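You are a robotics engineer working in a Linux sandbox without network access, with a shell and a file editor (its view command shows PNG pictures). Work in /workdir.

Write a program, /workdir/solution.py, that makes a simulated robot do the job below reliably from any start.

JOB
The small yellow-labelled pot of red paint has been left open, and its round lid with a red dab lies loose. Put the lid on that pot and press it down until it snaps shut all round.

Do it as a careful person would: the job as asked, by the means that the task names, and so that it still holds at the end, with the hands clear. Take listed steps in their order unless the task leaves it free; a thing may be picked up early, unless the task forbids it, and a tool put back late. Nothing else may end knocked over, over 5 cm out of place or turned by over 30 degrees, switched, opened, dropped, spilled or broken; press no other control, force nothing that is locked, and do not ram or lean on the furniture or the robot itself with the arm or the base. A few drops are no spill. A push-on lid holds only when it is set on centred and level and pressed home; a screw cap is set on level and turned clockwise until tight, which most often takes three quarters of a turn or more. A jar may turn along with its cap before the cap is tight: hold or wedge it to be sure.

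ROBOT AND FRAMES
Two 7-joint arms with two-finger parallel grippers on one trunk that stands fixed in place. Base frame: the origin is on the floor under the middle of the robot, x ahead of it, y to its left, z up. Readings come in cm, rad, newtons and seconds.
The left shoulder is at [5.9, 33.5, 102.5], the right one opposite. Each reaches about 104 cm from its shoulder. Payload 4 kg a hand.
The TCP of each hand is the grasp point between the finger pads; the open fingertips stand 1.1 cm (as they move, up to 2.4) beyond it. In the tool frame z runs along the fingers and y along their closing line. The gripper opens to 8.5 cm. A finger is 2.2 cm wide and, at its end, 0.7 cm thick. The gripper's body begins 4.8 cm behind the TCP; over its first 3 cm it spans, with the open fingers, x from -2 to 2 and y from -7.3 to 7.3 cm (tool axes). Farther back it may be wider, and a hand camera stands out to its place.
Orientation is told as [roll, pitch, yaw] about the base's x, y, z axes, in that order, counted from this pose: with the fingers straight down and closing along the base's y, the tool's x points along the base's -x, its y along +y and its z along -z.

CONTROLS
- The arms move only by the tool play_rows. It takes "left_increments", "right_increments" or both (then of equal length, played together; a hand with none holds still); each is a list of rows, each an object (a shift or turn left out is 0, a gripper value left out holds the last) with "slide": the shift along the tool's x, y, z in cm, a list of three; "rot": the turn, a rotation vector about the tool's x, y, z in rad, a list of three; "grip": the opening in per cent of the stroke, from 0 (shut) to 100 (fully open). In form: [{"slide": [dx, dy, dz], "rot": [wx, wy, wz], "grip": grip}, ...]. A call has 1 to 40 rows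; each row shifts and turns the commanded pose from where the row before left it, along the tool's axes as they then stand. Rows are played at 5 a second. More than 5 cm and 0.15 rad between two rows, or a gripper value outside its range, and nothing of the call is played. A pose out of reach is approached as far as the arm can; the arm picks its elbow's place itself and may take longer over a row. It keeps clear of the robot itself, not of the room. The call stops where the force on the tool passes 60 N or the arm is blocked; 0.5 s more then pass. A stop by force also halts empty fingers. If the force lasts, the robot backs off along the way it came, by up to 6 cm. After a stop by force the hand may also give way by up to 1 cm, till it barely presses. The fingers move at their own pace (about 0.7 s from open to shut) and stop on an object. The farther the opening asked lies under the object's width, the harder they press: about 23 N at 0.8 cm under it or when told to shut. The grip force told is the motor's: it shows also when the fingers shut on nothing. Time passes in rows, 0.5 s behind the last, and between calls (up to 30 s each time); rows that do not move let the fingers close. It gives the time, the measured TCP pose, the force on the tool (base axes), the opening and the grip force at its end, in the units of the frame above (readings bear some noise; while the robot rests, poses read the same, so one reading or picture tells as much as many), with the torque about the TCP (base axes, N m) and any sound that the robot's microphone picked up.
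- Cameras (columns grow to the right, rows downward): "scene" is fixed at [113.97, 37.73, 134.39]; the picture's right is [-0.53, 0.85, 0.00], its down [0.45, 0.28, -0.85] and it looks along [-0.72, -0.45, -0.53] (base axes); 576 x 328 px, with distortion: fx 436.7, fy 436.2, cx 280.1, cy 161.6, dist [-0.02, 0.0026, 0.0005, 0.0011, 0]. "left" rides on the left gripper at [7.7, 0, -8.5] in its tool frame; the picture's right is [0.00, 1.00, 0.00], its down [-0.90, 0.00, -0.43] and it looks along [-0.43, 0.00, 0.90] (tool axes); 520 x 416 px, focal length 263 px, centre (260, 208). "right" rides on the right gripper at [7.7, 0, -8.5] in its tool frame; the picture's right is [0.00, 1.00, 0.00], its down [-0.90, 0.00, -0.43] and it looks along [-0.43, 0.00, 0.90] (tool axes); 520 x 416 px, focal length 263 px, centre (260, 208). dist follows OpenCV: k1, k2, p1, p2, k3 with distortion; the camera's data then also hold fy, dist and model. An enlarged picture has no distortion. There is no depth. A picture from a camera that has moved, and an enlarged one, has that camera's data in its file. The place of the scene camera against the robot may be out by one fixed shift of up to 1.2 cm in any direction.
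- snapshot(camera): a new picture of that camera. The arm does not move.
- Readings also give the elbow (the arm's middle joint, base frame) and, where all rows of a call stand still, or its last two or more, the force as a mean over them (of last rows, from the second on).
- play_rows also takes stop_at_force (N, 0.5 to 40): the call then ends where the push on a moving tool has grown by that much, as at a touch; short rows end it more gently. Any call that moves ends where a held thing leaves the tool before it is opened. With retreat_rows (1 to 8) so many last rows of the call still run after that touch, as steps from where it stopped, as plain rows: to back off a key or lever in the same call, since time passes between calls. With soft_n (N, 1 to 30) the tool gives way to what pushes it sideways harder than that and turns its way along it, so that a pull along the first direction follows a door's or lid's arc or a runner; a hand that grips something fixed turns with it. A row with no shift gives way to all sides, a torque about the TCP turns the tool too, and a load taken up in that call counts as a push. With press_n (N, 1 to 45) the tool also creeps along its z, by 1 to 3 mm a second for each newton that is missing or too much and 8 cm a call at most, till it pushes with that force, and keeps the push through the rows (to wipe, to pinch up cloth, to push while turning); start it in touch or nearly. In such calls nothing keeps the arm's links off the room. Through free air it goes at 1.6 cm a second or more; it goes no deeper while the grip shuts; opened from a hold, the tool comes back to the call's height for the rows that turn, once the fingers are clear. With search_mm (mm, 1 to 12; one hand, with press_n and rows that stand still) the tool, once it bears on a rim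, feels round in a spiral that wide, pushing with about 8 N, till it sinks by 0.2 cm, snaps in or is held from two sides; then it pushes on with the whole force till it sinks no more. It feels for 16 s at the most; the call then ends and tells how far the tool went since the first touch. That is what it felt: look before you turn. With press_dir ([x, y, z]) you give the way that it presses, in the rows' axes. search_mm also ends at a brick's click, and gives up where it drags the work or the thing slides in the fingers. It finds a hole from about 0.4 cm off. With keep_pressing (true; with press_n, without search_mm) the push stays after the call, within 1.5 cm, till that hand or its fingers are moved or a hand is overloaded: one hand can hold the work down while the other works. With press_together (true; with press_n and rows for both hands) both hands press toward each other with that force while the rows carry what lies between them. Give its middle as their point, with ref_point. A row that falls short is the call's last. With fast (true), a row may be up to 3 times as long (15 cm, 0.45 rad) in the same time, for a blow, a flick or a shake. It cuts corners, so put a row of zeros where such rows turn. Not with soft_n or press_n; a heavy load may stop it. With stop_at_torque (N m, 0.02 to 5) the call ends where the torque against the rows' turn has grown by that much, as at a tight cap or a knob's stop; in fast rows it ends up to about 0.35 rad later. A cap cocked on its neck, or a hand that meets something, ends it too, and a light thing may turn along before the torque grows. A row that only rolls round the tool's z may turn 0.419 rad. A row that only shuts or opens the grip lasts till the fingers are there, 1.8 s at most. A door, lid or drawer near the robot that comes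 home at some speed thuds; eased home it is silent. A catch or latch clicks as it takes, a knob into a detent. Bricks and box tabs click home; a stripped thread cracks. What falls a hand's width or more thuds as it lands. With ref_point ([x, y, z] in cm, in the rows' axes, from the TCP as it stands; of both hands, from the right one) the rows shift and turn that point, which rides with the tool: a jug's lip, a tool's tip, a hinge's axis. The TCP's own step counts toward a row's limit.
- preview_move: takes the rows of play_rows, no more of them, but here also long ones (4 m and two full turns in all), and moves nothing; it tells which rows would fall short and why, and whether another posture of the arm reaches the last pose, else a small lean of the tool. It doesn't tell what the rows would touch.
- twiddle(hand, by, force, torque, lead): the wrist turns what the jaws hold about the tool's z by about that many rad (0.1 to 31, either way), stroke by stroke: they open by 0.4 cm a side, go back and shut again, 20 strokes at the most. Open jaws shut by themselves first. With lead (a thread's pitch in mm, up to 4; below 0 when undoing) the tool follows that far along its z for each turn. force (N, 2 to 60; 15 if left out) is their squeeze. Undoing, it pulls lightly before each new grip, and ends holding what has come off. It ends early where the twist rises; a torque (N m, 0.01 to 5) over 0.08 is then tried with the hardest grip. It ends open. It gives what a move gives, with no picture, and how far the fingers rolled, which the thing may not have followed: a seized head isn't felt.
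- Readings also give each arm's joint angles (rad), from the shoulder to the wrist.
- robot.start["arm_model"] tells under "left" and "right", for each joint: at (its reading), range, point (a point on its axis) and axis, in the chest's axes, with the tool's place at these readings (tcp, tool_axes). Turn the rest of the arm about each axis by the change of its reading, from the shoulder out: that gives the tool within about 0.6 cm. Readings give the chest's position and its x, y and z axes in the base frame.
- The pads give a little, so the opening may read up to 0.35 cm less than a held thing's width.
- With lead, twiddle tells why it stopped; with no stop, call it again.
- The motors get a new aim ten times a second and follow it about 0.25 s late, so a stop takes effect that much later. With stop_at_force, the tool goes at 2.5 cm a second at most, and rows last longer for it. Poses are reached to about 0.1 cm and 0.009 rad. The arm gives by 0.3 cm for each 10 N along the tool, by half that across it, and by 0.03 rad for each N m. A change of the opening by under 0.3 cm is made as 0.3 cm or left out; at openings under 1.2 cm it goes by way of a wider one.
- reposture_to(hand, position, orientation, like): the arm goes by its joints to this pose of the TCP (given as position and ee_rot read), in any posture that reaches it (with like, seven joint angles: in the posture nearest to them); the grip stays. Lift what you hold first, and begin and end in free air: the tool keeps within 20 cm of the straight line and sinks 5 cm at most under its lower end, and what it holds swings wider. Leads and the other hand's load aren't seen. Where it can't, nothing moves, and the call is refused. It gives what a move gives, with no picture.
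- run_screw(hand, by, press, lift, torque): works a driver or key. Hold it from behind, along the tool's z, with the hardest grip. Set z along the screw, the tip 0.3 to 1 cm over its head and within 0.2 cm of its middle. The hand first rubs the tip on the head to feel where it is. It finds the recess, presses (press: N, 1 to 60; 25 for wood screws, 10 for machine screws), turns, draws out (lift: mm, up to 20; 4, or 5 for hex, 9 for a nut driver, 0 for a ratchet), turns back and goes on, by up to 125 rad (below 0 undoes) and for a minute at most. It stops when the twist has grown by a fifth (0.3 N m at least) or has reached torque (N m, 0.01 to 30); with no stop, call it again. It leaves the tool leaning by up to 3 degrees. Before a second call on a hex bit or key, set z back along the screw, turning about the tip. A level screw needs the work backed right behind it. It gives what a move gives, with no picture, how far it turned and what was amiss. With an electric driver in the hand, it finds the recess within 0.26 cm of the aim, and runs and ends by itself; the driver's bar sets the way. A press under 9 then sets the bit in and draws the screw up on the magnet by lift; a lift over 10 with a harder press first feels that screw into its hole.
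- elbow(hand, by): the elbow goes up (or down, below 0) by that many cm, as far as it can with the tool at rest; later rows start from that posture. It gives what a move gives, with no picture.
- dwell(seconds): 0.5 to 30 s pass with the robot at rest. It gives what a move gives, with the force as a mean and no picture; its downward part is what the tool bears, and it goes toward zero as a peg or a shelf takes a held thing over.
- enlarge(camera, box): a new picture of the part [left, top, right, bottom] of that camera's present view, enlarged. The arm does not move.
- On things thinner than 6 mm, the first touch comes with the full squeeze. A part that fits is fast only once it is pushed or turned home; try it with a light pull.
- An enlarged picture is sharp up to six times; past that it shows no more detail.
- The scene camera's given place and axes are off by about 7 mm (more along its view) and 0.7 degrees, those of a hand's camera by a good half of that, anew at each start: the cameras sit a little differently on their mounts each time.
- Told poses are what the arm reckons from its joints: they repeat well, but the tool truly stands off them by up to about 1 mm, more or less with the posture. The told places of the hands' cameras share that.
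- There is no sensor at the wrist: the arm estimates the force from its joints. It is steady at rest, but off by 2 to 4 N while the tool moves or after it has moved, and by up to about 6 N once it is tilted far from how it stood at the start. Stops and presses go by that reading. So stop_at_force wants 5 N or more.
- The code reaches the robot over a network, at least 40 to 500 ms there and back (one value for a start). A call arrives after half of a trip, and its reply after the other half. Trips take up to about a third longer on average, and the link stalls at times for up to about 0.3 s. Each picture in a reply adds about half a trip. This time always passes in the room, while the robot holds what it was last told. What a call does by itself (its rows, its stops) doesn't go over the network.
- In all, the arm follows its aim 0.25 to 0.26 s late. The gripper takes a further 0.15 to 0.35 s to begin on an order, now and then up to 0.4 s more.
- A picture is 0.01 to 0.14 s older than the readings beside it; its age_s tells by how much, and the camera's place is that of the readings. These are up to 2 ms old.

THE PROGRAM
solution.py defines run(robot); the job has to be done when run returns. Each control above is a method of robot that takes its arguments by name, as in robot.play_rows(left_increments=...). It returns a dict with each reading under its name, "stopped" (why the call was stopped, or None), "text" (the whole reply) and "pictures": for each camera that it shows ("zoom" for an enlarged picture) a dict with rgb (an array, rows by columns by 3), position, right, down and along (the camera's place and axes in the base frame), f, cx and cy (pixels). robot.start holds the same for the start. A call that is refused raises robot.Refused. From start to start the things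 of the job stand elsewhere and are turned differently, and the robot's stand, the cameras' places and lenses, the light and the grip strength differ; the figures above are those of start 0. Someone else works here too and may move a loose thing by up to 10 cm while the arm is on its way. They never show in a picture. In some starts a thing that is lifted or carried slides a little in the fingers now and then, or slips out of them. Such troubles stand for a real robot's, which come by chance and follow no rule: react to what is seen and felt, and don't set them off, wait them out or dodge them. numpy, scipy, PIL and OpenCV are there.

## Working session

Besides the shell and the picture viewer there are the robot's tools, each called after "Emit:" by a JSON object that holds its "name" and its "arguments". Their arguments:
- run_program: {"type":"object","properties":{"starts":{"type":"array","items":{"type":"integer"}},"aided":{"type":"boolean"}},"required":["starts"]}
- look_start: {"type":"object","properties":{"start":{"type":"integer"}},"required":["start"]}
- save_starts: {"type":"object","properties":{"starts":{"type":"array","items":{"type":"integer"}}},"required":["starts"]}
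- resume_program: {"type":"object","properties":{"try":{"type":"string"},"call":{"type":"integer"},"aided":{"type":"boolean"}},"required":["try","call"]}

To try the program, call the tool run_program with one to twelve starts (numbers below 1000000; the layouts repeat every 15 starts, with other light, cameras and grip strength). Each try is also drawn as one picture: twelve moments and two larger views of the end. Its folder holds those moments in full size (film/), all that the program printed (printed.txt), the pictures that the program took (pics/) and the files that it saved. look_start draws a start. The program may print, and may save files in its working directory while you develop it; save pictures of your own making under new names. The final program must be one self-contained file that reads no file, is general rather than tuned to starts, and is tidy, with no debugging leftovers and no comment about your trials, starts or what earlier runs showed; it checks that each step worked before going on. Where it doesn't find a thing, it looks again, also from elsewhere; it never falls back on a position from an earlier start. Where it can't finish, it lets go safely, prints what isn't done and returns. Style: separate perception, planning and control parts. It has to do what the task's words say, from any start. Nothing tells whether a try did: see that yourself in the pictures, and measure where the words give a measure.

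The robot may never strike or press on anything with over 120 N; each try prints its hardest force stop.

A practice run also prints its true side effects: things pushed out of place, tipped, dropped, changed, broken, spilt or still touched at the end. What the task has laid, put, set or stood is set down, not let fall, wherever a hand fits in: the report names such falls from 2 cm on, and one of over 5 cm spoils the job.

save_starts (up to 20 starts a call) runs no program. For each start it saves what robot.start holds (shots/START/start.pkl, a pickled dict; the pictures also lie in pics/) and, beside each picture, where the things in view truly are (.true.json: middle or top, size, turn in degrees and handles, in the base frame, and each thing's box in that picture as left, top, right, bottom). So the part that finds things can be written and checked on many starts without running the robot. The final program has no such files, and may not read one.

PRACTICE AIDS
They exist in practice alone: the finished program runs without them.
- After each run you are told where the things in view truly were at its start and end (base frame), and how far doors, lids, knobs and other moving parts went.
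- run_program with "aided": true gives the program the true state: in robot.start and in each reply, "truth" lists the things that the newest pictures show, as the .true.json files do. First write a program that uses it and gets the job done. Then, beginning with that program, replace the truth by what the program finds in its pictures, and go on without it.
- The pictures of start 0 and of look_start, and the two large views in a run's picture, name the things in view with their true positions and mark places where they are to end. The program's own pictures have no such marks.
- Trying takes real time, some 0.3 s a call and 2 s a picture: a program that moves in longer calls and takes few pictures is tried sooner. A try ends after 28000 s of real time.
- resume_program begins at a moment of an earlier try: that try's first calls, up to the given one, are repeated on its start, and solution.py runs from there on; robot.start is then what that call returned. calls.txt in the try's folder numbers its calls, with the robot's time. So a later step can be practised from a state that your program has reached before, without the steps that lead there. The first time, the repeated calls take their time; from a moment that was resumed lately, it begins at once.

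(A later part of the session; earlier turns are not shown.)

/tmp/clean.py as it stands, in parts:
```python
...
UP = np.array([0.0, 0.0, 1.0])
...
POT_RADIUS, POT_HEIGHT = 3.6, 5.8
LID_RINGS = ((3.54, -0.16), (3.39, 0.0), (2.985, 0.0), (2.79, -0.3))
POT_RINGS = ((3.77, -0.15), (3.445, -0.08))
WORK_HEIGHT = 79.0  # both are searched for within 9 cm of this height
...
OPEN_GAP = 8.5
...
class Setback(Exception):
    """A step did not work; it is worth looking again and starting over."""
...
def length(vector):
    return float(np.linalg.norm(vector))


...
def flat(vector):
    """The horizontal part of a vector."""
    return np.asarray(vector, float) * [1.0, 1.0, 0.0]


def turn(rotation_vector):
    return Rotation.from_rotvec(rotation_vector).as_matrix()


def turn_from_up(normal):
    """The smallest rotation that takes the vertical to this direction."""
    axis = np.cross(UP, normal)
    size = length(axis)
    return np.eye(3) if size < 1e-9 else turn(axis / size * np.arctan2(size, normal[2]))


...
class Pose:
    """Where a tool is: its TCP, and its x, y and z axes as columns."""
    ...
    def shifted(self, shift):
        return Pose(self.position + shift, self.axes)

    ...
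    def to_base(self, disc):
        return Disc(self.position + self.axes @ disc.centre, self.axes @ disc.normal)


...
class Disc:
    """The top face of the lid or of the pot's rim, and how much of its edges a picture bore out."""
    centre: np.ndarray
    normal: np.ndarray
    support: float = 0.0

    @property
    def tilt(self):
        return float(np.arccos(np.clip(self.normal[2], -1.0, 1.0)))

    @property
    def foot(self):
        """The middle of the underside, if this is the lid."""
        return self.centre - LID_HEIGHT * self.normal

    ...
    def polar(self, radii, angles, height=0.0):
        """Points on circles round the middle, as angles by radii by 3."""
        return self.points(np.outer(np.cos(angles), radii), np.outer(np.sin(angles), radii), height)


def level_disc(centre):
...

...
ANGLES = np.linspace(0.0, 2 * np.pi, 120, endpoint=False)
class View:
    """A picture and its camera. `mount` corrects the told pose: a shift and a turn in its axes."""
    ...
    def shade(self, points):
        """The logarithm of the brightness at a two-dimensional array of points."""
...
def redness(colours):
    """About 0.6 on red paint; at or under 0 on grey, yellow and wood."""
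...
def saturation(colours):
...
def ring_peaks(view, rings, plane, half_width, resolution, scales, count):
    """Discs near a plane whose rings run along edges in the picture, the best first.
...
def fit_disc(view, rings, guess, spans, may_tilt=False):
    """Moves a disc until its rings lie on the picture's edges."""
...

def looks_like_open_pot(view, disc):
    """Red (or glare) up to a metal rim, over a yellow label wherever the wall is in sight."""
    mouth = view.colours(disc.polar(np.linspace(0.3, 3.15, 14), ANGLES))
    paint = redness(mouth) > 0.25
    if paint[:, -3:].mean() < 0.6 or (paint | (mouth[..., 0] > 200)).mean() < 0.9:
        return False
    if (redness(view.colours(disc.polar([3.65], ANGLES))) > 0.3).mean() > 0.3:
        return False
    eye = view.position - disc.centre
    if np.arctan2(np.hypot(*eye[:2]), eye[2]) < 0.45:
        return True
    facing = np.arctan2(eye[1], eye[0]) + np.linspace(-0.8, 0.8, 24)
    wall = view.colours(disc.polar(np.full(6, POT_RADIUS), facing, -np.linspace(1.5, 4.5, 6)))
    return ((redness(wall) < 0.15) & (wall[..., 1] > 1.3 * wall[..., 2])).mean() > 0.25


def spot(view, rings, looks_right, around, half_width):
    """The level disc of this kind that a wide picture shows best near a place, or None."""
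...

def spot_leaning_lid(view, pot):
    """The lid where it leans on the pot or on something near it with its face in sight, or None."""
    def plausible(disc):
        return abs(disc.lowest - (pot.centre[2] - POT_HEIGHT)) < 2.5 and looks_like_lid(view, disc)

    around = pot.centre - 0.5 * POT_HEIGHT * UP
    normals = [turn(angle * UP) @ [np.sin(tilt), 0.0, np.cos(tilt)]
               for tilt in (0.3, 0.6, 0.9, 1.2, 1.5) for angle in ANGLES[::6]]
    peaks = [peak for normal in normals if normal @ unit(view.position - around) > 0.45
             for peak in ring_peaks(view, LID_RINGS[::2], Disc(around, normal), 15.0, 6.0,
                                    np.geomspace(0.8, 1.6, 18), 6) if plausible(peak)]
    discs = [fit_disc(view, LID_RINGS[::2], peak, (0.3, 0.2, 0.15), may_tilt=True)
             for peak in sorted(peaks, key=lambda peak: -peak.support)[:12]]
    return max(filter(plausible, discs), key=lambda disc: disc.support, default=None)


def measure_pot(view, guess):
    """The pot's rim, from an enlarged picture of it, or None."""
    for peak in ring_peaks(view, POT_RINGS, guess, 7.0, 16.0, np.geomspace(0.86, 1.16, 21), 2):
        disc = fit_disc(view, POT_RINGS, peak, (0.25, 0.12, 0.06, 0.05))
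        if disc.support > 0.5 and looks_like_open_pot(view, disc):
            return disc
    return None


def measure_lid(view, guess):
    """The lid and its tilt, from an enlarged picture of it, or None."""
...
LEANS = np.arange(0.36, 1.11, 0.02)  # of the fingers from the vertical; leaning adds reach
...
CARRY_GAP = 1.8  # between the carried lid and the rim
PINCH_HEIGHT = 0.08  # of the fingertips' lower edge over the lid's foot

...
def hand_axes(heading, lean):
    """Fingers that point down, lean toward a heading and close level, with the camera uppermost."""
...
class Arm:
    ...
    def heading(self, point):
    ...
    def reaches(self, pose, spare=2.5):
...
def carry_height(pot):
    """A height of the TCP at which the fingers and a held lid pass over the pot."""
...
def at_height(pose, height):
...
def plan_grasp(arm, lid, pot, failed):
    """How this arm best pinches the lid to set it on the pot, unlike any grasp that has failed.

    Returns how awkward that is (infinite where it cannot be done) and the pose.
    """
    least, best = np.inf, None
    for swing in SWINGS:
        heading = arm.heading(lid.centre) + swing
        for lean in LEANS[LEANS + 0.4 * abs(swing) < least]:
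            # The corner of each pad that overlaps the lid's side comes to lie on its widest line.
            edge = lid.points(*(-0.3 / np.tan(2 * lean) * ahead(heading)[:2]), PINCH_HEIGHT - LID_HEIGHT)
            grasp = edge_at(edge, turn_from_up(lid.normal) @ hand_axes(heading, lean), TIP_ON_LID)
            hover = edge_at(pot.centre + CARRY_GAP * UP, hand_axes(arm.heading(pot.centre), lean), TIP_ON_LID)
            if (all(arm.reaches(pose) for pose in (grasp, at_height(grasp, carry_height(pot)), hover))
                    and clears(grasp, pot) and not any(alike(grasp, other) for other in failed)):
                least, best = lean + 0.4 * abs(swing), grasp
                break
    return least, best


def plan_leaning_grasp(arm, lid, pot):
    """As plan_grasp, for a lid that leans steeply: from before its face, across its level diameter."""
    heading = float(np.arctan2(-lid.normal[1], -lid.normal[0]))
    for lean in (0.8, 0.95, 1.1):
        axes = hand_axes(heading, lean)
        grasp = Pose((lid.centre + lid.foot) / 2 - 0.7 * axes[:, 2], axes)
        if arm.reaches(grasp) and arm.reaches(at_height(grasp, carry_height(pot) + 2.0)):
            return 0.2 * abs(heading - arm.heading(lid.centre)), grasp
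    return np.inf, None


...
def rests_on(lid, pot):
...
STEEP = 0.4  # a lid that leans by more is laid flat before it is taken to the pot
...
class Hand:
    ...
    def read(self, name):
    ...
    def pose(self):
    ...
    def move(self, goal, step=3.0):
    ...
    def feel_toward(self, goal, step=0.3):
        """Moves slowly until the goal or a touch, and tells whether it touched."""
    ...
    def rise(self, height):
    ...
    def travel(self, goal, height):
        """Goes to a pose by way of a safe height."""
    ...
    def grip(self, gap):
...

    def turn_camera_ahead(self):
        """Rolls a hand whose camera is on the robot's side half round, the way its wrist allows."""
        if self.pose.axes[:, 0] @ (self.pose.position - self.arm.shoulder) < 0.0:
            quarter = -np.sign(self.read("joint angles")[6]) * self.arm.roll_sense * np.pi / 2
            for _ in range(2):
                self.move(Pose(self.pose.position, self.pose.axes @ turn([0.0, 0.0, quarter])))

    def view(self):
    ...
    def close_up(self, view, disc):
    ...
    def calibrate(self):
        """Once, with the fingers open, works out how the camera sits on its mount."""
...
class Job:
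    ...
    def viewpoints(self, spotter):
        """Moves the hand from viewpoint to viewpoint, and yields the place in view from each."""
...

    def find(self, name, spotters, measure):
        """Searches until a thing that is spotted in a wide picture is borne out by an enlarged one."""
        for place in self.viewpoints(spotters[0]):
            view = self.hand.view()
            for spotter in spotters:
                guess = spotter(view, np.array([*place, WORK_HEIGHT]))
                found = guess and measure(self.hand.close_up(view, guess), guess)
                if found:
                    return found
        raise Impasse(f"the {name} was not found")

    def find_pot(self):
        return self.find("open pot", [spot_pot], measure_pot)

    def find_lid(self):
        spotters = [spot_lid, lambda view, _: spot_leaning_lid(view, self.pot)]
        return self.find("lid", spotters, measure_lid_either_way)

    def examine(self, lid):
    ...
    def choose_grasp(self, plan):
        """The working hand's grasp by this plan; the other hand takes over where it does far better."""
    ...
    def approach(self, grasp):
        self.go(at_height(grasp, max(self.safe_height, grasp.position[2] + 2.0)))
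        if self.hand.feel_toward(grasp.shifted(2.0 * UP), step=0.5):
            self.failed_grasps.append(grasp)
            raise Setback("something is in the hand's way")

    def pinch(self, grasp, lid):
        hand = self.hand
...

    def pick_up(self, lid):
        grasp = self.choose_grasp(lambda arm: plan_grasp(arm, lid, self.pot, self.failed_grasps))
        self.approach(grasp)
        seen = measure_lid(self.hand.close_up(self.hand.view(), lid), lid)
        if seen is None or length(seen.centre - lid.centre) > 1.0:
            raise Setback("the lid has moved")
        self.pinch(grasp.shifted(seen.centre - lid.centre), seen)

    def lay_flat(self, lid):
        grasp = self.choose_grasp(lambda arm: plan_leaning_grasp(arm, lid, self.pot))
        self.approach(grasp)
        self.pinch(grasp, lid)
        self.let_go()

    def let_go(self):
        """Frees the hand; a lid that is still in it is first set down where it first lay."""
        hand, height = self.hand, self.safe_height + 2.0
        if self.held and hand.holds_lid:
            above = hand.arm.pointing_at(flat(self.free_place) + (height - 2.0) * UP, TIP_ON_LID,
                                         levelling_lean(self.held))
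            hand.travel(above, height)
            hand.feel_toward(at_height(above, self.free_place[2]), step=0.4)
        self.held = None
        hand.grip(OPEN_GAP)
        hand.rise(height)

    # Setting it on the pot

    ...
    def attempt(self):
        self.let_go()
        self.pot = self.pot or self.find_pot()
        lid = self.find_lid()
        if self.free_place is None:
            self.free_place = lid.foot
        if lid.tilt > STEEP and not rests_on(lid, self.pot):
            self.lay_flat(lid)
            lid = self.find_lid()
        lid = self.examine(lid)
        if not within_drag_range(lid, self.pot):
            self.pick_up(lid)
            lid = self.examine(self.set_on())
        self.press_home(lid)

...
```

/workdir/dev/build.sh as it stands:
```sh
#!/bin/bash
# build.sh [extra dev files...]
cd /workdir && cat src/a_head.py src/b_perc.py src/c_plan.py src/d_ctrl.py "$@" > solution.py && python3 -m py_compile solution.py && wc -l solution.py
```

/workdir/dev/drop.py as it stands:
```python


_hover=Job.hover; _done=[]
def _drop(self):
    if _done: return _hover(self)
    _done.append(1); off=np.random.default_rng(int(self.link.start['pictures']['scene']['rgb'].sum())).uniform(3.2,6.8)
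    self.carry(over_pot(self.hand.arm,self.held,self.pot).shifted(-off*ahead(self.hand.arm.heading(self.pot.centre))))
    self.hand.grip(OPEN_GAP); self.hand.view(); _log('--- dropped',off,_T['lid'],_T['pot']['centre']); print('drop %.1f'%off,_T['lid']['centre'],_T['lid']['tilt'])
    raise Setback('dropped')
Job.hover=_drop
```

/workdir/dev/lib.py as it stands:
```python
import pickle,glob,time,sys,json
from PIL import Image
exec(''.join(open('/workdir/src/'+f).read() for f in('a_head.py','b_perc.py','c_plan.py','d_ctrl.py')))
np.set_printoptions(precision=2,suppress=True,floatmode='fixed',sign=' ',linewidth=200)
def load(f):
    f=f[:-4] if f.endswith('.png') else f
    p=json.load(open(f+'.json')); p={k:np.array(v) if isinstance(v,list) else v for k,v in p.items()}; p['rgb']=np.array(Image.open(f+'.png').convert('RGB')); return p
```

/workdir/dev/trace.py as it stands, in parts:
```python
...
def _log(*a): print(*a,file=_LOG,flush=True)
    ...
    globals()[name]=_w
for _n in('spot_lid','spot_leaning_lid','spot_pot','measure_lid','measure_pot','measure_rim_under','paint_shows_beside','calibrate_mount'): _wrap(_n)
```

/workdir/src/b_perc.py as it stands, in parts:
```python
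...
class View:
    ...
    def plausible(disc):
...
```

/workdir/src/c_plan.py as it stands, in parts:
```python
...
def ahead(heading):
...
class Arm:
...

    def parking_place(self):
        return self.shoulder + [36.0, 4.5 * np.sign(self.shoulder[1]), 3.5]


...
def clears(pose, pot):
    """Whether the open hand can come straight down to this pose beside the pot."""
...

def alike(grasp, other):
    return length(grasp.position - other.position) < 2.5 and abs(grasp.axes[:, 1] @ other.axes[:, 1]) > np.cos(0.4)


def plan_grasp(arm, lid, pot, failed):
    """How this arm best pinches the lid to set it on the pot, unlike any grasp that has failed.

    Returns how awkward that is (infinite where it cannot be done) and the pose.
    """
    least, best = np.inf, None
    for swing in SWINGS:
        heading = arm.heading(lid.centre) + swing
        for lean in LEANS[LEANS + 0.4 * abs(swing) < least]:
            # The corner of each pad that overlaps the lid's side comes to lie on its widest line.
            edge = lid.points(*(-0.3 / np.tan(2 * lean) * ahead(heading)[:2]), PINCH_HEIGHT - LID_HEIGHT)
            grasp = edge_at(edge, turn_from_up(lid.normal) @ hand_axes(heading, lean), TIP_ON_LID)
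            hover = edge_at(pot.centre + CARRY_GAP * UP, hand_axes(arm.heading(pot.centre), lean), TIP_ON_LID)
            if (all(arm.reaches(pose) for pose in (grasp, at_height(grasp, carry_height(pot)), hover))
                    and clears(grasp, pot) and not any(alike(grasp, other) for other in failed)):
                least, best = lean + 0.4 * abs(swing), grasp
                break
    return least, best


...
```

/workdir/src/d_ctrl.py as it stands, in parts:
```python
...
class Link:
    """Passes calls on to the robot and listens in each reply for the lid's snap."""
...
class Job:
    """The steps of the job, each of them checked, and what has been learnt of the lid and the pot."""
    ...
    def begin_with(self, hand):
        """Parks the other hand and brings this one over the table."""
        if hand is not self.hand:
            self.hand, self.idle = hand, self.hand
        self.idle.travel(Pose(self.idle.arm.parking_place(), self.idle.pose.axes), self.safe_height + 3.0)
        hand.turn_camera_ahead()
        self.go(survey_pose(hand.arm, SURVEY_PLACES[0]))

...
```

```bash
cd /workdir && cp -r src /tmp/src_v1 && cp /tmp/clean.py dev/solution_v1.py && python3 - <<'E'
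def sub(p,pairs):
    s=open(p).read()
    for a,b in pairs:
        assert s.count(a)==1,(p,a,s.count(a))
        s=s.replace(a,b)
    open(p,'w').write(s)
sub('src/a_head.py',[
('POT_RINGS = ((3.77','UNDERSIDE_RINGS = ((3.54, -0.6), (3.15, 0.0))  # of the lid when it lies upside down\nPOT_RINGS = ((3.77'),
('    support: float = 0.0\n','    support: float = 0.0\n    upturned: bool = False\n'),
])
sub('src/b_perc.py',[
('def looks_like_open_pot(view, disc):','''def looks_like_underside(view, disc):
    """Bare metal, smooth all over."""
    face = disc.polar(np.linspace(0.2, 2.8, 14), ANGLES)
    colours = view.colours(face)
    bare = (saturation(colours) < 0.35) & (redness(colours) < 0.12)
    return bare.mean() > 0.97 and np.abs(np.diff(view.shade(face), axis=1)).mean() < 0.03


def looks_like_open_pot(view, disc):'''),
('''def spot_leaning_lid(view, pot):''','''def spot_upturned_lid(view, around, pot):
    """The lid where it lies upside down at about the height of the pot's foot, or None."""
    disc = spot(view, UNDERSIDE_RINGS, looks_like_underside, around, 30.0)
    return disc if disc and abs(disc.centre[2] - (pot.centre[2] - POT_HEIGHT)) < 2.5 else None


def spot_leaning_lid(view, pot):'''),
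('''def measure_pot(view, guess):
    """The pot's rim, from an enlarged picture of it, or None."""
    for peak in ring_peaks(view, POT_RINGS, guess, 7.0, 16.0, np.geomspace(0.86, 1.16, 21), 2):
        disc = fit_disc(view, POT_RINGS, peak, (0.25, 0.12, 0.06, 0.05))
        if disc.support > 0.5 and looks_like_open_pot(view, disc):
            return disc
    return None
''','''def measure_level(view, rings, looks_right, guess):
    """A level disc of this kind, from an enlarged picture of it, or None."""
    for peak in ring_peaks(view, rings, guess, 7.0, 16.0, np.geomspace(0.86, 1.16, 21), 2):
        disc = fit_disc(view, rings, peak, (0.25, 0.12, 0.06, 0.05))
        if disc.support > 0.5 and looks_right(view, disc):
            return disc
    return None


def measure_pot(view, guess):
    return measure_level(view, POT_RINGS, looks_like_open_pot, guess)


def measure_upturned_lid(view, guess):
    disc = measure_level(view, UNDERSIDE_RINGS, looks_like_underside, guess)
    return disc and Disc(disc.centre, UP, disc.support, upturned=True)
'''),
])
sub('src/c_plan.py',[
('''    least, best = np.inf, None
''','''    least, best = np.inf, None
    leans = LEANS[-1:] if lid.upturned else LEANS  # the flatter the hand, the farther it can turn the lid
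'''),
('for lean in LEANS[LEANS + 0.4','for lean in leans[leans + 0.4'),
('''PINCH_HEIGHT = 0.08''','''TIPPING_LEAN = 0.8  # as flat as the hand can lie near the table with its camera underneath
PINCH_HEIGHT = 0.08'''),
])
sub('src/d_ctrl.py',[
('''    def turn_camera_ahead(self):
        """Rolls a hand whose camera is on the robot's side half round, the way its wrist allows."""
        if self.pose.axes[:, 0] @ (self.pose.position - self.arm.shoulder) < 0.0:
            quarter = -np.sign(self.read("joint angles")[6]) * self.arm.roll_sense * np.pi / 2
            for _ in range(2):
                self.move(Pose(self.pose.position, self.pose.axes @ turn([0.0, 0.0, quarter])))
''','''    def roll_half_round(self):
        """About the fingers, the way the wrist allows."""
        quarter = -np.copysign(np.pi / 2, self.read("joint angles")[6]) * self.arm.roll_sense
        for _ in range(2):
            self.move(Pose(self.pose.position, self.pose.axes @ turn([0.0, 0.0, quarter])))

    def turn_camera_ahead(self):
        if self.pose.axes[:, 0] @ flat(self.pose.position - self.arm.shoulder) < 0.0:
            self.roll_half_round()
'''),
('''    def find(self, name, spotters, measure):
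        """Searches until a thing that is spotted in a wide picture is borne out by an enlarged one."""
        for place in self.viewpoints(spotters[0]):
            view = self.hand.view()
            for spotter in spotters:
''','''    def find(self, name, *ways):
        """Searches until a thing that is spotted in a wide picture is borne out by an enlarged one.

        Each way is a pair of functions: one that spots the thing and one that measures it.
        """
        for place in self.viewpoints(ways[0][0]):
            view = self.hand.view()
            for spotter, measure in ways:
'''),
('self.find("open pot", [spot_pot], measure_pot)','self.find("open pot", (spot_pot, measure_pot))'),
('''        spotters = [spot_lid, lambda view, _: spot_leaning_lid(view, self.pot)]
        return self.find("lid", spotters, measure_lid_either_way)
''','''        return self.find("lid", (spot_lid, measure_lid_either_way),
                         (lambda view, around: spot_upturned_lid(view, around, self.pot), measure_upturned_lid),
                         (lambda view, _: spot_leaning_lid(view, self.pot), measure_lid_either_way))
'''),
('''            raise Setback("something is in the hand's way")
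''','''            raise Setback("something is in the hand's way")
        self.hand.calibrate()
'''),
('''    def pick_up(self, lid):
        grasp = self.choose_grasp(lambda arm: plan_grasp(arm, lid, self.pot, self.failed_grasps))
        self.approach(grasp)
        seen = measure_lid(self.hand.close_up(self.hand.view(), lid), lid)
''','''    def take(self, lid, plan, measure):
        """Comes down over the lid, measures it once more and pinches it."""
        grasp = self.choose_grasp(lambda arm: plan(arm, lid, self.pot, self.failed_grasps))
        self.approach(grasp)
        seen = measure(self.hand.close_up(self.hand.view(), lid), lid)
'''),
('''    def lay_flat(self, lid):
        grasp = self.choose_grasp(lambda arm: plan_leaning_grasp(arm, lid, self.pot))
        self.approach(grasp)
        self.pinch(grasp, lid)
        self.let_go()
''','''    def lay_flat(self, lid):
        self.take(lid, plan_leaning_grasp, measure_lid)
        self.let_go()

    def turn_over(self, lid):
        """Rolls an upturned lid past upright and stands it on its edge, from where it tips face up."""
        hand = self.hand
        self.take(lid, plan_grasp, measure_upturned_lid)
        above = Pose(flat(self.free_place) + (self.safe_height + 3.0) * UP,
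                     hand_axes(hand.arm.heading(self.free_place), TIPPING_LEAN))
        hand.travel(above, above.position[2])
        hand.roll_half_round()
        hand.feel_toward(at_height(hand.pose, self.free_place[2]), step=0.4)
        self.held = None
        self.let_go()
'''),
('''        hand.grip(OPEN_GAP)
        hand.rise(height)
''','''        hand.grip(OPEN_GAP)
        hand.rise(height)
        hand.turn_camera_ahead()
'''),
('''        if lid.tilt > STEEP and not rests_on(lid, self.pot):
            self.lay_flat(lid)
            lid = self.find_lid()
''','''        if lid.upturned:
            self.turn_over(lid)
            lid = self.find_lid()
        elif lid.tilt > STEEP and not rests_on(lid, self.pot):
            self.lay_flat(lid)
            lid = self.find_lid()
'''),
('            self.pick_up(lid)\n','            self.take(lid, plan_grasp, measure_lid)\n'),
])
sub('src/c_plan.py',[
('def plan_leaning_grasp(arm, lid, pot):','def plan_leaning_grasp(arm, lid, pot, failed):'),
('''        if arm.reaches(grasp) and arm.reaches(at_height(grasp, carry_height(pot) + 2.0)):
''','''        if arm.reaches(grasp) and arm.reaches(at_height(grasp, carry_height(pot) + 2.0)):
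'''),
])
E
cat > /tmp/t.py <<'E'
exec(open('/workdir/dev/lib.py').read())
from multiprocessing import Pool
import os
cv2.setNumThreads(1)
def job(f):
    v=View(load(f)); pot=level_disc([80,-10,82.85])
    around=np.array([*(v.position+v.axes[:,2]*(79-v.position[2])/v.axes[2,2])[:2],79.]) if 'scene' not in f else np.array([78,0,79.])
    d=spot_upturned_lid(v,around,pot)
    return f,d and (d.centre,round(d.support,2))
fs=sorted(glob.glob('runs/016_*/pics/*_right.png')+glob.glob('runs/022_*/pics/*_right.png')+glob.glob('runs/020_*/pics/0[01]*_right.png')+glob.glob('runs/022_*/pics/*_left.png'))
print(len(fs),os.cpu_count())
with Pool(min(8,os.cpu_count())) as p:
    for f,d in p.imap(job,fs):
        if d: print(f,d)
E
time python3 /tmp/t.py
```

```text
365 2
runs/016_start130/pics/039_right.png (array([ 103.06,   19.79,   74.84]), 0.48)
runs/016_start135/pics/033_right.png (array([ 67.75, -12.30,  78.08]), 0.87)
runs/016_start135/pics/036_right.png (array([ 67.75, -12.31,  78.06]), 0.87)
runs/016_start135/pics/039_right.png (array([ 67.68, -12.29,  77.86]), 0.72)
runs/016_start135/pics/042_right.png (array([ 67.74, -12.46,  77.94]), 0.52)
runs/016_start135/pics/048_right.png (array([ 67.53, -12.25,  77.67]), 0.81)
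runs/016_start135/pics/051_right.png (array([ 67.68, -12.25,  78.09]), 0.9)
runs/016_start135/pics/054_right.png (array([ 67.74, -12.44,  78.09]), 0.81)
runs/016_start136/pics/033_right.png (array([ 74.80, -19.50,  78.02]), 0.87)
runs/016_start136/pics/036_right.png (array([ 74.79, -19.50,  78.00]), 0.83)
runs/016_start136/pics/039_right.png (array([ 74.90, -19.47,  77.48]), 0.75)
runs/016_start136/pics/042_right.png (array([ 74.81, -19.69,  77.57]), 0.69)
runs/016_start136/pics/048_right.png (array([ 74.88, -19.39,  77.47]), 0.63)
runs/016_start136/pics/051_right.png (array([ 74.41, -19.57,  78.17]), 0.88)
runs/016_start138/pics/033_right.png (array([ 74.15, -11.97,  78.43]), 0.85)
runs/016_start138/pics/036_right.png (array([ 74.13, -11.94,  78.39]), 0.8)
runs/016_start138/pics/039_right.png (array([ 73.93, -12.05,  78.08]), 0.75)
runs/016_start138/pics/042_right.png (array([ 74.19, -12.04,  77.79]), 0.69)
runs/016_start138/pics/048_right.png (array([ 73.96, -11.97,  78.25]), 0.85)
runs/016_start138/pics/051_right.png (array([ 74.02, -11.92,  78.27]), 0.79)
runs/016_start138/pics/054_right.png (array([ 73.93, -12.00,  78.09]), 0.75)
runs/016_start139/pics/033_right.png (array([ 74.75, -12.88,  78.04]), 0.84)
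runs/016_start139/pics/036_right.png (array([ 74.75, -12.88,  78.05]), 0.82)
runs/016_start139/pics/039_right.png (array([ 74.78, -12.83,  77.62]), 0.75)
runs/016_start139/pics/042_right.png (array([ 74.99, -13.02,  77.19]), 0.64)
runs/016_start139/pics/045_right.png (array([ 74.69, -12.63,  78.24]), 0.82)
runs/016_start139/pics/048_right.png (array([ 74.79, -12.72,  77.70]), 0.78)
runs/016_start139/pics/052_right.png (array([ 74.67, -12.89,  78.00]), 0.77)
runs/016_start139/pics/055_right.png (array([ 74.61, -12.96,  77.73]), 0.59)
runs/016_start140/pics/035_right.png (array([ 66.73, -16.37,  77.25]), 0.9)
runs/016_start140/pics/038_right.png (array([ 66.74, -16.36,  77.29]), 0.9)
runs/016_start140/pics/041_right.png (array([ 67.07, -16.25,  77.17]), 0.85)
runs/016_start140/pics/044_right.png (array([ 66.88, -16.45,  76.65]), 0.71)
runs/016_start140/pics/050_right.png (array([ 66.95, -16.22,  76.98]), 0.73)
runs/016_start140/pics/053_right.png (array([ 66.80, -16.31,  77.33]), 0.91)
runs/016_start140/pics/056_right.png (array([ 67.04, -16.13,  77.43]), 0.78)
runs/016_start141/pics/036_right.png (array([ 67.21,   0.26,  75.50]), 0.41)
runs/020_start1001/pics/008_right.png (array([66.83, -4.92, 78.61]), 0.43)
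runs/020_start6006/pics/008_right.png (array([66.49, -4.19, 78.45]), 0.44)
runs/022_start167/pics/000_right.png (array([56.90, -7.77, 79.10]), 0.4)
runs/022_start168/pics/000_left.png (array([61.38, -8.11, 76.81]), 0.42)
runs/022_start169/pics/000_left.png (array([60.95, -7.84, 79.00]), 0.4)
runs/022_start169/pics/029_right.png (array([62.32, -6.08, 75.46]), 0.42)
runs/022_start169/pics/058_right.png (array([ 39.95, -10.12,  76.94]), 0.42)
runs/022_start171/pics/009_right.png (array([67.54, -1.38, 76.06]), 0.42)
runs/022_start171/pics/037_right.png (array([67.50, -1.44, 76.27]), 0.41)
runs/022_start172/pics/073_right.png (array([ 64.11, -37.45,  75.84]), 0.4)
runs/022_start175/pics/007_right.png (array([66.28, -3.93, 77.74]), 0.42)
runs/022_start175/pics/009_right.png (array([66.28, -3.93, 77.79]), 0.41)
runs/022_start175/pics/098_right.png (array([ 78.25,   8.40,  76.46]), 0.94)
runs/022_start175/pics/101_right.png (array([ 78.30,   8.63,  76.38]), 0.67)
runs/022_start175/pics/104_right.png (array([ 78.19,   8.61,  76.36]), 0.84)
runs/022_start175/pics/107_right.png (array([ 78.42,   8.33,  75.93]), 0.68)
runs/022_start175/pics/112_right.png (array([ 78.36,   8.67,  76.07]), 0.51)
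runs/022_start175/pics/115_right.png (array([ 78.12,   8.49,  76.71]), 0.67)
real	1m16.322s
user	2m27.410s
sys	0m3.654s
```

```bash
cd /workdir && cat > dev/sub.py <<'E'
def sub(p,pairs):
    s=open('/workdir/src/'+p).read()
    for a,b in pairs:
        assert s.count(a)==1,(p,a,s.count(a))
        s=s.replace(a,b)
    open('/workdir/src/'+p,'w').write(s)
E
python3 - <<'E'
exec(open('/workdir/dev/sub.py').read())
sub('b_perc.py',[('''    disc = spot(view, UNDERSIDE_RINGS, looks_like_underside, around, 30.0)
    return disc if disc and abs(disc.centre[2] - (pot.centre[2] - POT_HEIGHT)) < 2.5 else None
''','''    def plausible(_, disc):
        return (disc.support > 0.55 and abs(disc.centre[2] - (pot.centre[2] - POT_HEIGHT)) < 2.5
                and looks_like_underside(view, disc))

    return spot(view, UNDERSIDE_RINGS, plausible, around, 30.0)
''')])
sub('c_plan.py',[('def plan_leaning_grasp(arm, lid, pot, failed):','def plan_leaning_grasp(arm, lid, pot):')])
sub('d_ctrl.py',[
('@ flat(self.pose.position - self.arm.shoulder) < 0.0:','@ ahead(self.arm.heading(self.pose.position)) < -0.3:'),
('''    def take(self, lid, plan, measure):
        """Comes down over the lid, measures it once more and pinches it."""
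        grasp = self.choose_grasp(lambda arm: plan(arm, lid, self.pot, self.failed_grasps))
        self.approach(grasp)
''','''    def take(self, lid, plan):
        """Comes down over the lid, measures it once more and pinches it."""
        grasp = self.choose_grasp(plan)
        self.approach(grasp)
        measure = measure_upturned_lid if lid.upturned else measure_lid
'''),
('''    def lay_flat(self, lid):
        self.take(lid, plan_leaning_grasp, measure_lid)
''','''    def pick_up(self, lid):
        self.take(lid, lambda arm: plan_grasp(arm, lid, self.pot, self.failed_grasps))

    def lay_flat(self, lid):
        self.take(lid, lambda arm: plan_leaning_grasp(arm, lid, self.pot))
'''),
('self.take(lid, plan_grasp, measure_upturned_lid)','self.pick_up(lid)'),
('self.take(lid, plan_grasp, measure_lid)','self.pick_up(lid)'),
])
E
sed -i "s/'spot_leaning_lid',/'spot_leaning_lid','spot_upturned_lid','measure_upturned_lid',/" dev/trace.py; dev/build.sh dev/trace.py dev/drop.py
```

```text
1098 solution.py
```

Emit:
{"name": "run_program", "arguments": {"starts": [135,136,137,138], "aided": true}}

```text
start 135: the program ran to its end; ended at 318 s after 166 calls; force stops 0; side effects: none; picture: runs/024_start135/film.png
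truly, at the start (base frame, cm): red paint pot middle [76.5, -7.2, 80.0], turned -111.0 degrees; red paint pot lid middle [72.0, 7.0, 76.4], turned -90.0 degrees; gift tag middle [73.8, -36.5, 80.8], turned -82.0 degrees; folded apron middle [74.0, -33.6, 79.0], turned -90.0 degrees
truly, at the end (base frame, cm): red paint pot middle [76.5, -7.2, 80.0], turned -111.0 degrees; red paint pot lid middle [76.5, -7.2, 82.9], turned -44.0 degrees; gift tag middle [73.8, -36.5, 80.8], turned -82.0 degrees; folded apron middle [74.0, -33.6, 79.0], turned -90.0 degrees; plywood board middle [73.3, -32.9, 76.5], turned -93.0 degrees
drop 3.9 [68.3, -11.1, 77.5] 180
Starting over: dropped.
Starting over: stopped in row 6 (right hand): the held thing left the tool; the commanded pose is now the measured one.
Starting over: the fingers did not close on the lid.
Starting over: the fingers did not close on the lid.
Starting over: the right hand fell short of its goal.
Starting over: the lid has moved.
Starting over: the fingers did not close on the lid.
Done: the lid was heard to snap, and sits centred and level on the pot.

start 136: the program ran to its end; ended at 134 s after 82 calls; force stops 0; side effects: none; picture: runs/024_start136/film.png
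truly, at the start (base frame, cm): red paint pot middle [84.9, -17.4, 80.0], turned -103.0 degrees; gift tag middle [78.8, -41.5, 80.8], turned -82.0 degrees; folded apron middle [79.0, -38.6, 79.0], turned -90.0 degrees; plywood board middle [78.3, -37.9, 76.5], turned -93.0 degrees; red paint pot lid middle [77.0, 2.0, 76.4], turned -90.0 degrees
truly, at the end (base frame, cm): red paint pot middle [84.9, -17.4, 80.0], turned -103.0 degrees; red paint pot lid middle [84.9, -17.4, 83.0], turned 82.0 degrees; folded apron middle [79.0, -38.6, 79.0], turned -90.0 degrees; plywood board middle [78.3, -37.9, 76.5], turned -93.0 degrees; gift tag middle [78.8, -41.5, 80.8], turned -82.0 degrees
drop 4.8 [75.2, -19.3, 77.5] 180
Starting over: dropped.
Done: the lid was heard to snap, and sits centred and level on the pot.

start 137: the program ran to its end; ended at 129 s after 83 calls; force stops 0; side effects: none; picture: runs/024_start137/film.png
truly, at the start (base frame, cm): red paint pot middle [74.7, -15.2, 80.0], turned 19.0 degrees; gift tag middle [73.8, -36.5, 80.8], turned -82.0 degrees; folded apron middle [74.0, -33.6, 79.0], turned -90.0 degrees; plywood board middle [73.3, -32.9, 76.5], turned -93.0 degrees
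truly, at the end (base frame, cm): red paint pot middle [74.7, -15.3, 80.0], turned 20.0 degrees; red paint pot lid middle [74.7, -15.3, 82.9], turned 79.0 degrees; folded apron middle [74.0, -33.6, 79.0], turned -90.0 degrees; plywood board middle [73.3, -32.9, 76.5], turned -93.0 degrees; gift tag middle [73.8, -36.5, 80.8], turned -82.0 degrees; flowered beaker middle [94.7, -23.3, 81.1], turned -65.0 degrees; white paint brush middle [97.6, -22.7, 85.9], turned -78.0 degrees
drop 4.8 [65.0, -17.1, 77.5] 180
Starting over: dropped.
Done: the lid was heard to snap, and sits centred and level on the pot.

start 138: the program ran to its end; ended at 128 s after 80 calls; force stops 0; side effects: none; picture: runs/024_start138/film.png
truly, at the start (base frame, cm): red paint pot middle [83.9, -8.5, 80.0], turned 109.0 degrees; gift tag middle [78.8, -36.5, 80.8], turned -82.0 degrees; folded apron middle [79.0, -33.6, 79.0], turned -90.0 degrees; plywood board middle [78.3, -32.9, 76.5], turned -93.0 degrees
truly, at the end (base frame, cm): red paint pot middle [83.9, -8.5, 80.0], turned 109.0 degrees; red paint pot lid middle [83.9, -8.5, 82.9], turned -98.0 degrees; folded apron middle [79.0, -33.6, 79.0], turned -90.0 degrees; plywood board middle [78.3, -32.9, 76.5], turned -93.0 degrees; gift tag middle [78.8, -36.5, 80.8], turned -82.0 degrees
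drop 3.6 [79.6, -9.7, 80.5] 78
Starting over: dropped.
Done: the lid was heard to snap, and sits centred and level on the pot.
```

```bash
cd /workdir && f(){ sed -n '/--- dropped/,$p' runs/$1/trace.txt | grep -v -E "view<|enlarged<|calibrate|paint_shows|spot_pot|<let_go|grip<let" | sed -E 's/\| pot \[[^]]*\]\/[0-9]+//; s/0\.[0-9]s //' | cut -c1-175; }; f 024_start136 | sed -n 2,18p; echo; f 024_start135 | sed -n 2,200p | grep -v -E "spot_|move<go<(view|exam)" | head -62
```

```text
      spot_lid None
      spot_upturned_lid [ 75.19 -19.26  77.89] tilt 0.0 s0.84 err [-0.01  0.04 -0.01]
      measure_upturned_lid [ 75.09 -19.27  77.78] tilt 0.0 s0.57 err [-0.11  0.03 -0.12]
32 move<go<approach<take r p[74.4, -19.47, 86.46] rot[-0.01, 1.094, -2.951] F[2.0, 0.1, -1.2] gap 8.48/0  lid [75.2, -19.3, 77.5]/180
33 feel_toward<approach<take<pick_up r p[74.42, -19.48, 80.78] rot[0.003, 1.105, -2.937] F[1.3, 1.5, -1.3] gap 8.48/0  lid [75.2, -19.3, 77.5]/180
      measure_upturned_lid [ 75.27 -19.26  77.67] tilt 0.0 s0.92 err [ 0.07  0.04 -0.23]
36 feel_toward<pinch<take<pick_up r p[74.61, -19.38, 78.62] rot[0.009, 1.096, -2.934] F[1.0, -0.5, -1.5] gap 8.48/0  lid [75.2, -19.3, 77.5]/180
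37 grip<pinch<take<pick_up r p[74.57, -19.3, 78.82] rot[0.0, 1.105, -2.937] F[1.2, 2.7, 1.6] gap 6.92/29  lid [75.2, -19.2, 77.5]/180
38 move<rise<turn_over r p[74.56, -19.33, 89.22] rot[0.0, 1.1, -2.937] F[-0.4, 1.8, -2.3] gap 6.92/28  lid [75.2, -19.2, 87.9]/180
39 move<turn_over r p[76.68, 1.81, 89.42] rot[-0.005, 0.798, -2.684] F[2.7, 1.4, -1.2] gap 6.92/28  lid [76.8, 1.9, 88.0]/163
40 move<roll_half_round<turn_over r p[76.73, 1.81, 89.44] rot[-0.792, 0.003, 2.038] F[-1.2, 0.0, -0.7] gap 6.92/28  lid [77.0, 3.0, 88.6]/109
41 move<roll_half_round<turn_over r p[76.67, 1.8, 89.4] rot[0.005, -0.794, 0.461] F[3.3, 1.1, -1.3] gap 6.92/28  lid [78.0, 2.4, 89.3]/71
42 feel_toward<turn_over r p[76.81, 1.96, 79.41] rot[0.005, -0.798, 0.459] F[0.2, 2.0, -1.3] gap 6.92/29 STOP hand): the force on the tool changed   lid [78.1, 2.6, 79.3]/71
      spot_lid [75.60  1.13 76.54] tilt 0.0 s0.82 err [ 0.00  0.03 -0.26]
      measure_lid [75.62  1.14 76.66] tilt 0.4 s0.96 err [ 0.02  0.04 -0.14]
49 move<go<examine r p[74.46, 0.51, 86.6] rot[0.0, 0.356, -2.675] F[0.2, 0.9, -0.6] gap 8.53/0  lid [75.6, 1.1, 76.4]/0
      spot_lid [75.53  1.12 76.49] tilt 0.0 s0.81 err [-0.07  0.02 -0.31]

      measure_upturned_lid [ 68.22 -11.24  77.84] tilt 0.0 s0.60 err [-0.08 -0.14 -0.06]
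32 move<go<approach<take r p[67.5, -11.5, 86.57] rot[0.003, 1.103, -2.801] F[-1.1, 0.3, -0.8] gap 8.52/0  lid [68.3, -11.1, 77.5]/180
33 feel_toward<approach<take<pick_up r p[67.57, -11.47, 80.82] rot[0.003, 1.101, -2.793] F[-0.8, 0.8, 1.0] gap 8.52/0  lid [68.3, -11.1, 77.5]/180
      measure_upturned_lid [ 68.29 -11.18  77.80] tilt 0.0 s0.77 err [-0.01 -0.08 -0.10]
36 feel_toward<pinch<take<pick_up r p[67.65, -11.45, 78.81] rot[0.003, 1.101, -2.793] F[-2.4, 1.7, 0.2] gap 8.52/0  lid [68.3, -11.1, 77.5]/180
37 grip<pinch<take<pick_up r p[67.56, -11.5, 78.85] rot[0.0, 1.102, -2.796] F[-2.2, 1.8, 0.5] gap 6.92/26  lid [68.2, -11.2, 77.5]/179
38 move<rise<turn_over r p[67.63, -11.47, 89.53] rot[0.0, 1.102, -2.796] F[-1.1, 1.1, -1.0] gap 6.92/26  lid [68.3, -11.2, 88.2]/179
39 move<turn_over r p[70.63, 1.56, 89.49] rot[0.018, 0.883, -2.643] F[-0.4, -1.5, -0.3] gap 5.64/0 STOP and): the held thing left the tool; t  lid [70.4, 0.9, 76.4]/180
      measure_upturned_lid [70.42  0.76 76.66] tilt 0.0 s1.00 err [ 0.02 -0.14 -0.14]
43 move<go<approach<take r p[69.83, 0.45, 86.5] rot[0.004, 1.098, -2.651] F[-1.4, 0.7, 0.8] gap 8.52/0  lid [70.4, 0.9, 76.4]/180
44 feel_toward<approach<take<pick_up r p[69.77, 0.43, 79.6] rot[0.004, 1.098, -2.651] F[-1.5, -0.3, 0.2] gap 8.52/0  lid [70.4, 0.9, 76.4]/180
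      measure_upturned_lid [70.44  0.83 76.72] tilt 0.0 s0.78 err [ 0.04 -0.07 -0.08]
47 feel_toward<pinch<take<pick_up r p[69.8, 0.48, 78.55] rot[0.009, 1.106, -2.644] F[-0.9, -0.5, 1.1] gap 8.52/0 STOP and): the force on the tool changed b  lid [70.4, 0.9, 76
48 move<pinch<take<pick_up r p[69.8, 0.47, 79.07] rot[-0.002, 1.105, -2.653] F[-1.4, -0.6, -1.5] gap 8.52/0  lid [70.4, 0.9, 76.4]/180
49 grip<pinch<take<pick_up r p[69.8, 0.47, 79.06] rot[-0.002, 1.105, -2.653] F[-1.4, -0.8, -1.5] gap 6.04/0  lid [70.4, 0.9, 76.4]/180
      measure_upturned_lid [70.45  0.80 76.65] tilt 0.0 s0.90 err [ 0.05 -0.10 -0.15]
54 move<go<approach<take r p[69.76, 0.86, 86.54] rot[-0.005, 1.096, 3.131] F[-2.3, -0.7, -1.3] gap 8.52/0  lid [70.4, 0.9, 76.4]/180
55 feel_toward<approach<take<pick_up r p[69.76, 0.78, 79.64] rot[0.003, 1.101, 3.133] F[-1.9, -0.5, -0.9] gap 8.52/0  lid [70.4, 0.9, 76.4]/180
      measure_upturned_lid [70.37  0.83 76.75] tilt 0.0 s0.83 err [-0.03 -0.07 -0.05]
58 feel_toward<pinch<take<pick_up r p[69.68, 0.88, 78.56] rot[0.007, 1.101, 3.136] F[-2.4, 0.3, 0.5] gap 8.52/0 STOP and): the force on the tool changed b  lid [70.4, 0.9, 76.
59 move<pinch<take<pick_up r p[69.69, 0.82, 79.14] rot[0.001, 1.101, 3.132] F[-0.8, -0.1, -1.7] gap 8.52/0  lid [70.4, 0.9, 76.4]/180
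60 grip<pinch<take<pick_up r p[69.69, 0.82, 79.14] rot[0.001, 1.101, 3.132] F[-0.8, 0.1, -1.7] gap 6.04/0  lid [70.4, 0.9, 76.4]/180
      measure_upturned_lid [70.36  0.77 76.68] tilt 0.0 s0.86 err [-0.04 -0.13 -0.12]
65 move<rise<begin_with<choose_grasp r p[69.65, 0.84, 89.49] rot[0.001, 1.101, 3.132] F[-1.9, -0.3, -3.2] gap 8.52/0  lid [70.4, 0.9, 76.4]/180
66 move<begin_with<choose_grasp<take r p[51.66, -24.11, 100.18] rot[-0.005, 1.098, 3.12] F[-2.0, 0.6, -1.3] gap 8.52/0  lid [70.4, 0.9, 76.4]/180
73 viewpoints<find<find_lid  lid [70.4, 0.9, 76.4]/180
      measure_upturned_lid [71.25  0.43 77.35] tilt 0.0 s0.63 err [ 0.85 -0.47  0.55]
83 move<go<approach<take l p[70.69, 0.94, 86.54] rot[-0.011, 1.099, 2.667] F[1.1, 2.9, -0.2] gap 8.52/0  lid [70.4, 0.9, 76.4]/180
84 feel_toward<approach<take<pick_up l p[70.59, 0.69, 80.45] rot[0.01, 1.098, 2.684] F[2.0, 2.4, 1.8] gap 8.52/0  lid [70.4, 0.9, 76.4]/180
      measure_upturned_lid [70.44  0.83 76.75] tilt 0.0 s0.72 err [ 0.04 -0.07 -0.05]
      measure_upturned_lid [70.58  0.82 76.85] tilt 0.0 s0.59 err [ 0.18 -0.08  0.05]
95 move<go<approach<take l p[69.99, 1.08, 86.47] rot[0.002, 1.098, 2.678] F[0.6, 0.6, -0.4] gap 8.52/0  lid [70.4, 0.9, 76.4]/180
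96 feel_toward<approach<take<pick_up l p[69.94, 1.19, 79.96] rot[0.002, 1.098, 2.678] F[0.7, 2.2, 0.5] gap 8.52/0  lid [70.4, 0.9, 76.4]/180
      measure_upturned_lid [70.49  0.81 76.74] tilt 0.0 s0.66 err [ 0.09 -0.09 -0.06]
99 feel_toward<pinch<take<pick_up l p[69.92, 1.06, 78.49] rot[0.019, 1.107, 2.681] F[2.2, 1.8, 2.3] gap 8.52/0 STOP nd): the force on the tool changed by  lid [70.4, 0.9, 76.4
100 move<pinch<take<pick_up l p[69.88, 1.05, 79.02] rot[0.014, 1.107, 2.677] F[2.1, 2.1, -0.7] gap 8.52/0  lid [70.4, 0.9, 76.4]/180
101 grip<pinch<take<pick_up l p[69.88, 1.05, 79.01] rot[0.014, 1.107, 2.677] F[2.0, 2.1, -0.5] gap 6.04/0  lid [70.4, 0.9, 76.4]/180
      measure_upturned_lid [70.58  0.84 76.83] tilt 0.0 s0.61 err [ 0.18 -0.06  0.03]
108 move<go<approach<take l p[70.28, 1.43, 86.59] rot[0.005, 1.1, 2.173] F[-1.3, 2.5, 0.0] gap 8.52/0  lid [70.4, 0.9, 76.4]/180
109 feel_toward<approach<take<pick_up l p[70.01, 1.43, 79.85] rot[0.005, 1.1, 2.173] F[-0.3, 3.0, 0.7] gap 8.52/0  lid [70.4, 0.9, 76.4]/180
      measure_upturned_lid [70.42  0.84 76.70] tilt 0.0 s0.66 err [ 0.02 -0.06 -0.10]
112 feel_toward<pinch<take<pick_up l p[70.02, 1.46, 77.71] rot[-0.012, 1.096, 2.167] F[-1.0, 3.2, 1.0] gap 8.52/0  lid [70.4, 0.9, 76.4]/180
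113 grip<pinch<take<pick_up l p[70.02, 1.45, 77.74] rot[-0.011, 1.096, 2.169] F[-1.2, 2.2, 1.9] gap 6.96/27  lid [70.5, 0.9, 76.4]/179
114 move<rise<turn_over l p[70.02, 1.5, 89.52] rot[-0.012, 1.096, 2.166] F[0.0, 2.4, 0.1] gap 6.96/27  lid [70.5, 0.9, 88.2]/179
115 move<turn_over l p[71.74, 6.89, 89.57] rot[0.0, 0.801, 2.759] F[1.0, 0.9, -0.6] gap 6.92/26  lid [72.1, 6.7, 88.1]/164
116 move<roll_half_round<turn_over l p[71.78, 6.9, 89.52] rot[-0.798, 0.0, 1.185] F[1.6, 0.2, 0.2] gap 6.92/26  lid [73.0, 7.2, 88.6]/109
117 move<roll_half_round<turn_over l p[71.77, 6.88, 89.56] rot[0.002, -0.799, -0.386] F[0.2, 2.5, 0.2] gap 6.92/25  lid [73.2, 6.3, 88.5]/71
118 feel_toward<turn_over l p[71.86, 6.85, 80.27] rot[-0.002, -0.806, -0.382] F[0.3, 1.5, 2.8] gap 6.92/26 STOP and): the force on the tool changed b  lid [73.3, 6.2, 79.3]/71
      measure_lid 1.8s None
      measure_lid 1.8s None
127 viewpoints<find<find_lid  lid [70.6, 7.0, 76.4]/0
      measure_lid 1.7s [70.65  7.05 77.66] tilt 6.0 s0.65 err [0.05 0.01 0.86]
      measure_lid 1.7s [70.72  6.95 76.86] tilt 0.9 s0.99 err [ 0.12 -0.05  0.06]
136 move<go<approach<take l p[70.77, 6.92, 86.55] rot[-0.013, 0.408, 2.747] F[-0.9, 3.0, 1.3] gap 8.52/0  lid [70.6, 7.0, 76.4]/0
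137 feel_toward<approach<take<pick_up l p[70.83, 6.89, 79.98] rot[-0.013, 0.408, 2.747] F[0.3, 2.6, -0.2] gap 8.52/0  lid [70.6, 7.0, 76.4]/0
      measure_lid [70.64  6.93 76.81] tilt 0.7 s0.95 err [ 0.04 -0.07  0.01]
140 feel_toward<pinch<take<pick_up l p[70.68, 6.92, 78.06] rot[-0.021, 0.41, 2.744] F[-0.2, 2.9, 0.0] gap 8.52/0  lid [70.6, 7.0, 76.4]/0
141 grip<pinch<take<pick_up l p[70.68, 6.92, 78.06] rot[-0.021, 0.41, 2.744] F[-0.3, 2.8, 0.3] gap 6.96/28  lid [70.6, 7.0, 76.4]/1
142 move<rise<go<carry l p[70.64, 6.94, 86.52] rot[-0.021, 0.41, 2.744] F[0.1, 2.3, 0.3] gap 6.96/28  lid [70.6, 7.0, 84.9]/1
143 move<go<carry<measure_rim l p[69.89, -3.46, 86.68] rot[-0.011, 0.398, 2.622] F[0.6, 3.2, -0.4] gap 6.96/28  lid [69.8, -3.4, 85.1]/1
      measure_pot [76.52 -7.24 83.00] tilt 0.0 s0.94 err [ 0.02 -0.04  0.10]
146 move<go<carry<hover l p[76.56, -7.35, 86.86] rot[-0.019, 0.396, 2.609] F[-1.8, 2.6, 0.3] gap 6.96/28  lid [76.5, -7.3, 85.3]/1
```

```bash
cd /workdir && python3 - <<'E'
exec(open('/workdir/dev/sub.py').read())
sub('c_plan.py',[
('''def alike(grasp, other):
    return length(grasp.position - other.position) < 2.5 and abs(grasp.axes[:, 1] @ other.axes[:, 1]) > np.cos(0.4)
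''','''def likeness(grasp, other):
    """From 1 for the same grasp to 0 for one that lies elsewhere or closes across it."""
    return (grasp.axes[:, 1] @ other.axes[:, 1]) ** 4 if length(grasp.position - other.position) < 2.5 else 0.0
'''),
('to set it on the pot, unlike any grasp that has failed.','to set it on the pot, shunning grasps that have failed.'),
('''            if (all(arm.reaches(pose) for pose in (grasp, at_height(grasp, carry_height(pot)), hover))
                    and clears(grasp, pot) and not any(alike(grasp, other) for other in failed)):
                least, best = lean + 0.4 * abs(swing), grasp
                break
''','''            if all(map(arm.reaches, (grasp, at_height(grasp, carry_height(pot)), hover))) and clears(grasp, pot):
                effort = lean + 0.4 * abs(swing) + 1.5 * sum(likeness(grasp, other) for other in failed)
                if effort < least:
                    least, best = effort, grasp
                break
'''),
('''    def parking_place(self):
        return self.shoulder + [36.0, 4.5 * np.sign(self.shoulder[1]), 3.5]
''','''    def parking_pose(self, axes):
        """Out of the other arm's way, with a hand that has these axes turned to point straight down."""
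        place = self.shoulder + [36.0, 4.5 * np.sign(self.shoulder[1]), 3.5]
        return Pose(place, turn_from_up(-axes[:, 2]).T @ axes)
'''),
])
sub('d_ctrl.py',[('Pose(self.idle.arm.parking_place(), self.idle.pose.axes)','self.idle.arm.parking_pose(self.idle.pose.axes)')])
E
cat > dev/edge.py <<'E'


# release the lid low, right beside the board's edge
_ALL={}
_c2=Link.call
def _w(self,control,**kw):
    r=_c2(self,control,**kw)
    for t in r.get('truth',[]) or []: _ALL[t['name']]=t
    return r
Link.call=_w
_mr=Job.measure_rim; _done=[]
def _drop(self):
    if _done: return _mr(self)
    _done.append(1); g=np.random.default_rng(int(self.link.start['pictures']['scene']['rgb'].sum()))
    b=np.array(_ALL['plywood board']['centre']); R=turn(np.radians(-93)*UP)
    lid=self.hand.pose.to_base(self.held); q=(lid.centre-b)@R
    q[0]=-30-g.uniform(2.0,4.3); q[1]-=g.uniform(0,4); p=b+R@q; p[2]=lid.centre[2]+2.5
    self.hand.rise(self.safe_height)
    goal=self.hand.pose.shifted(flat(p-lid.centre)); self.hand.move(goal); self.hand.feel_toward(goal.shifted(-6*UP),0.5)
    self.hand.grip(OPEN_GAP); self.hand.view(); _log('--- dropped',_T['lid'],_T['pot']['centre']); print('gap %.1f'%(-q[0]-30),_T['lid']['centre'],_T['lid']['tilt'])
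    raise Setback('dropped')
Job.measure_rim=_drop
E
dev/build.sh dev/trace.py dev/edge.py
```

```text
1114 solution.py
```

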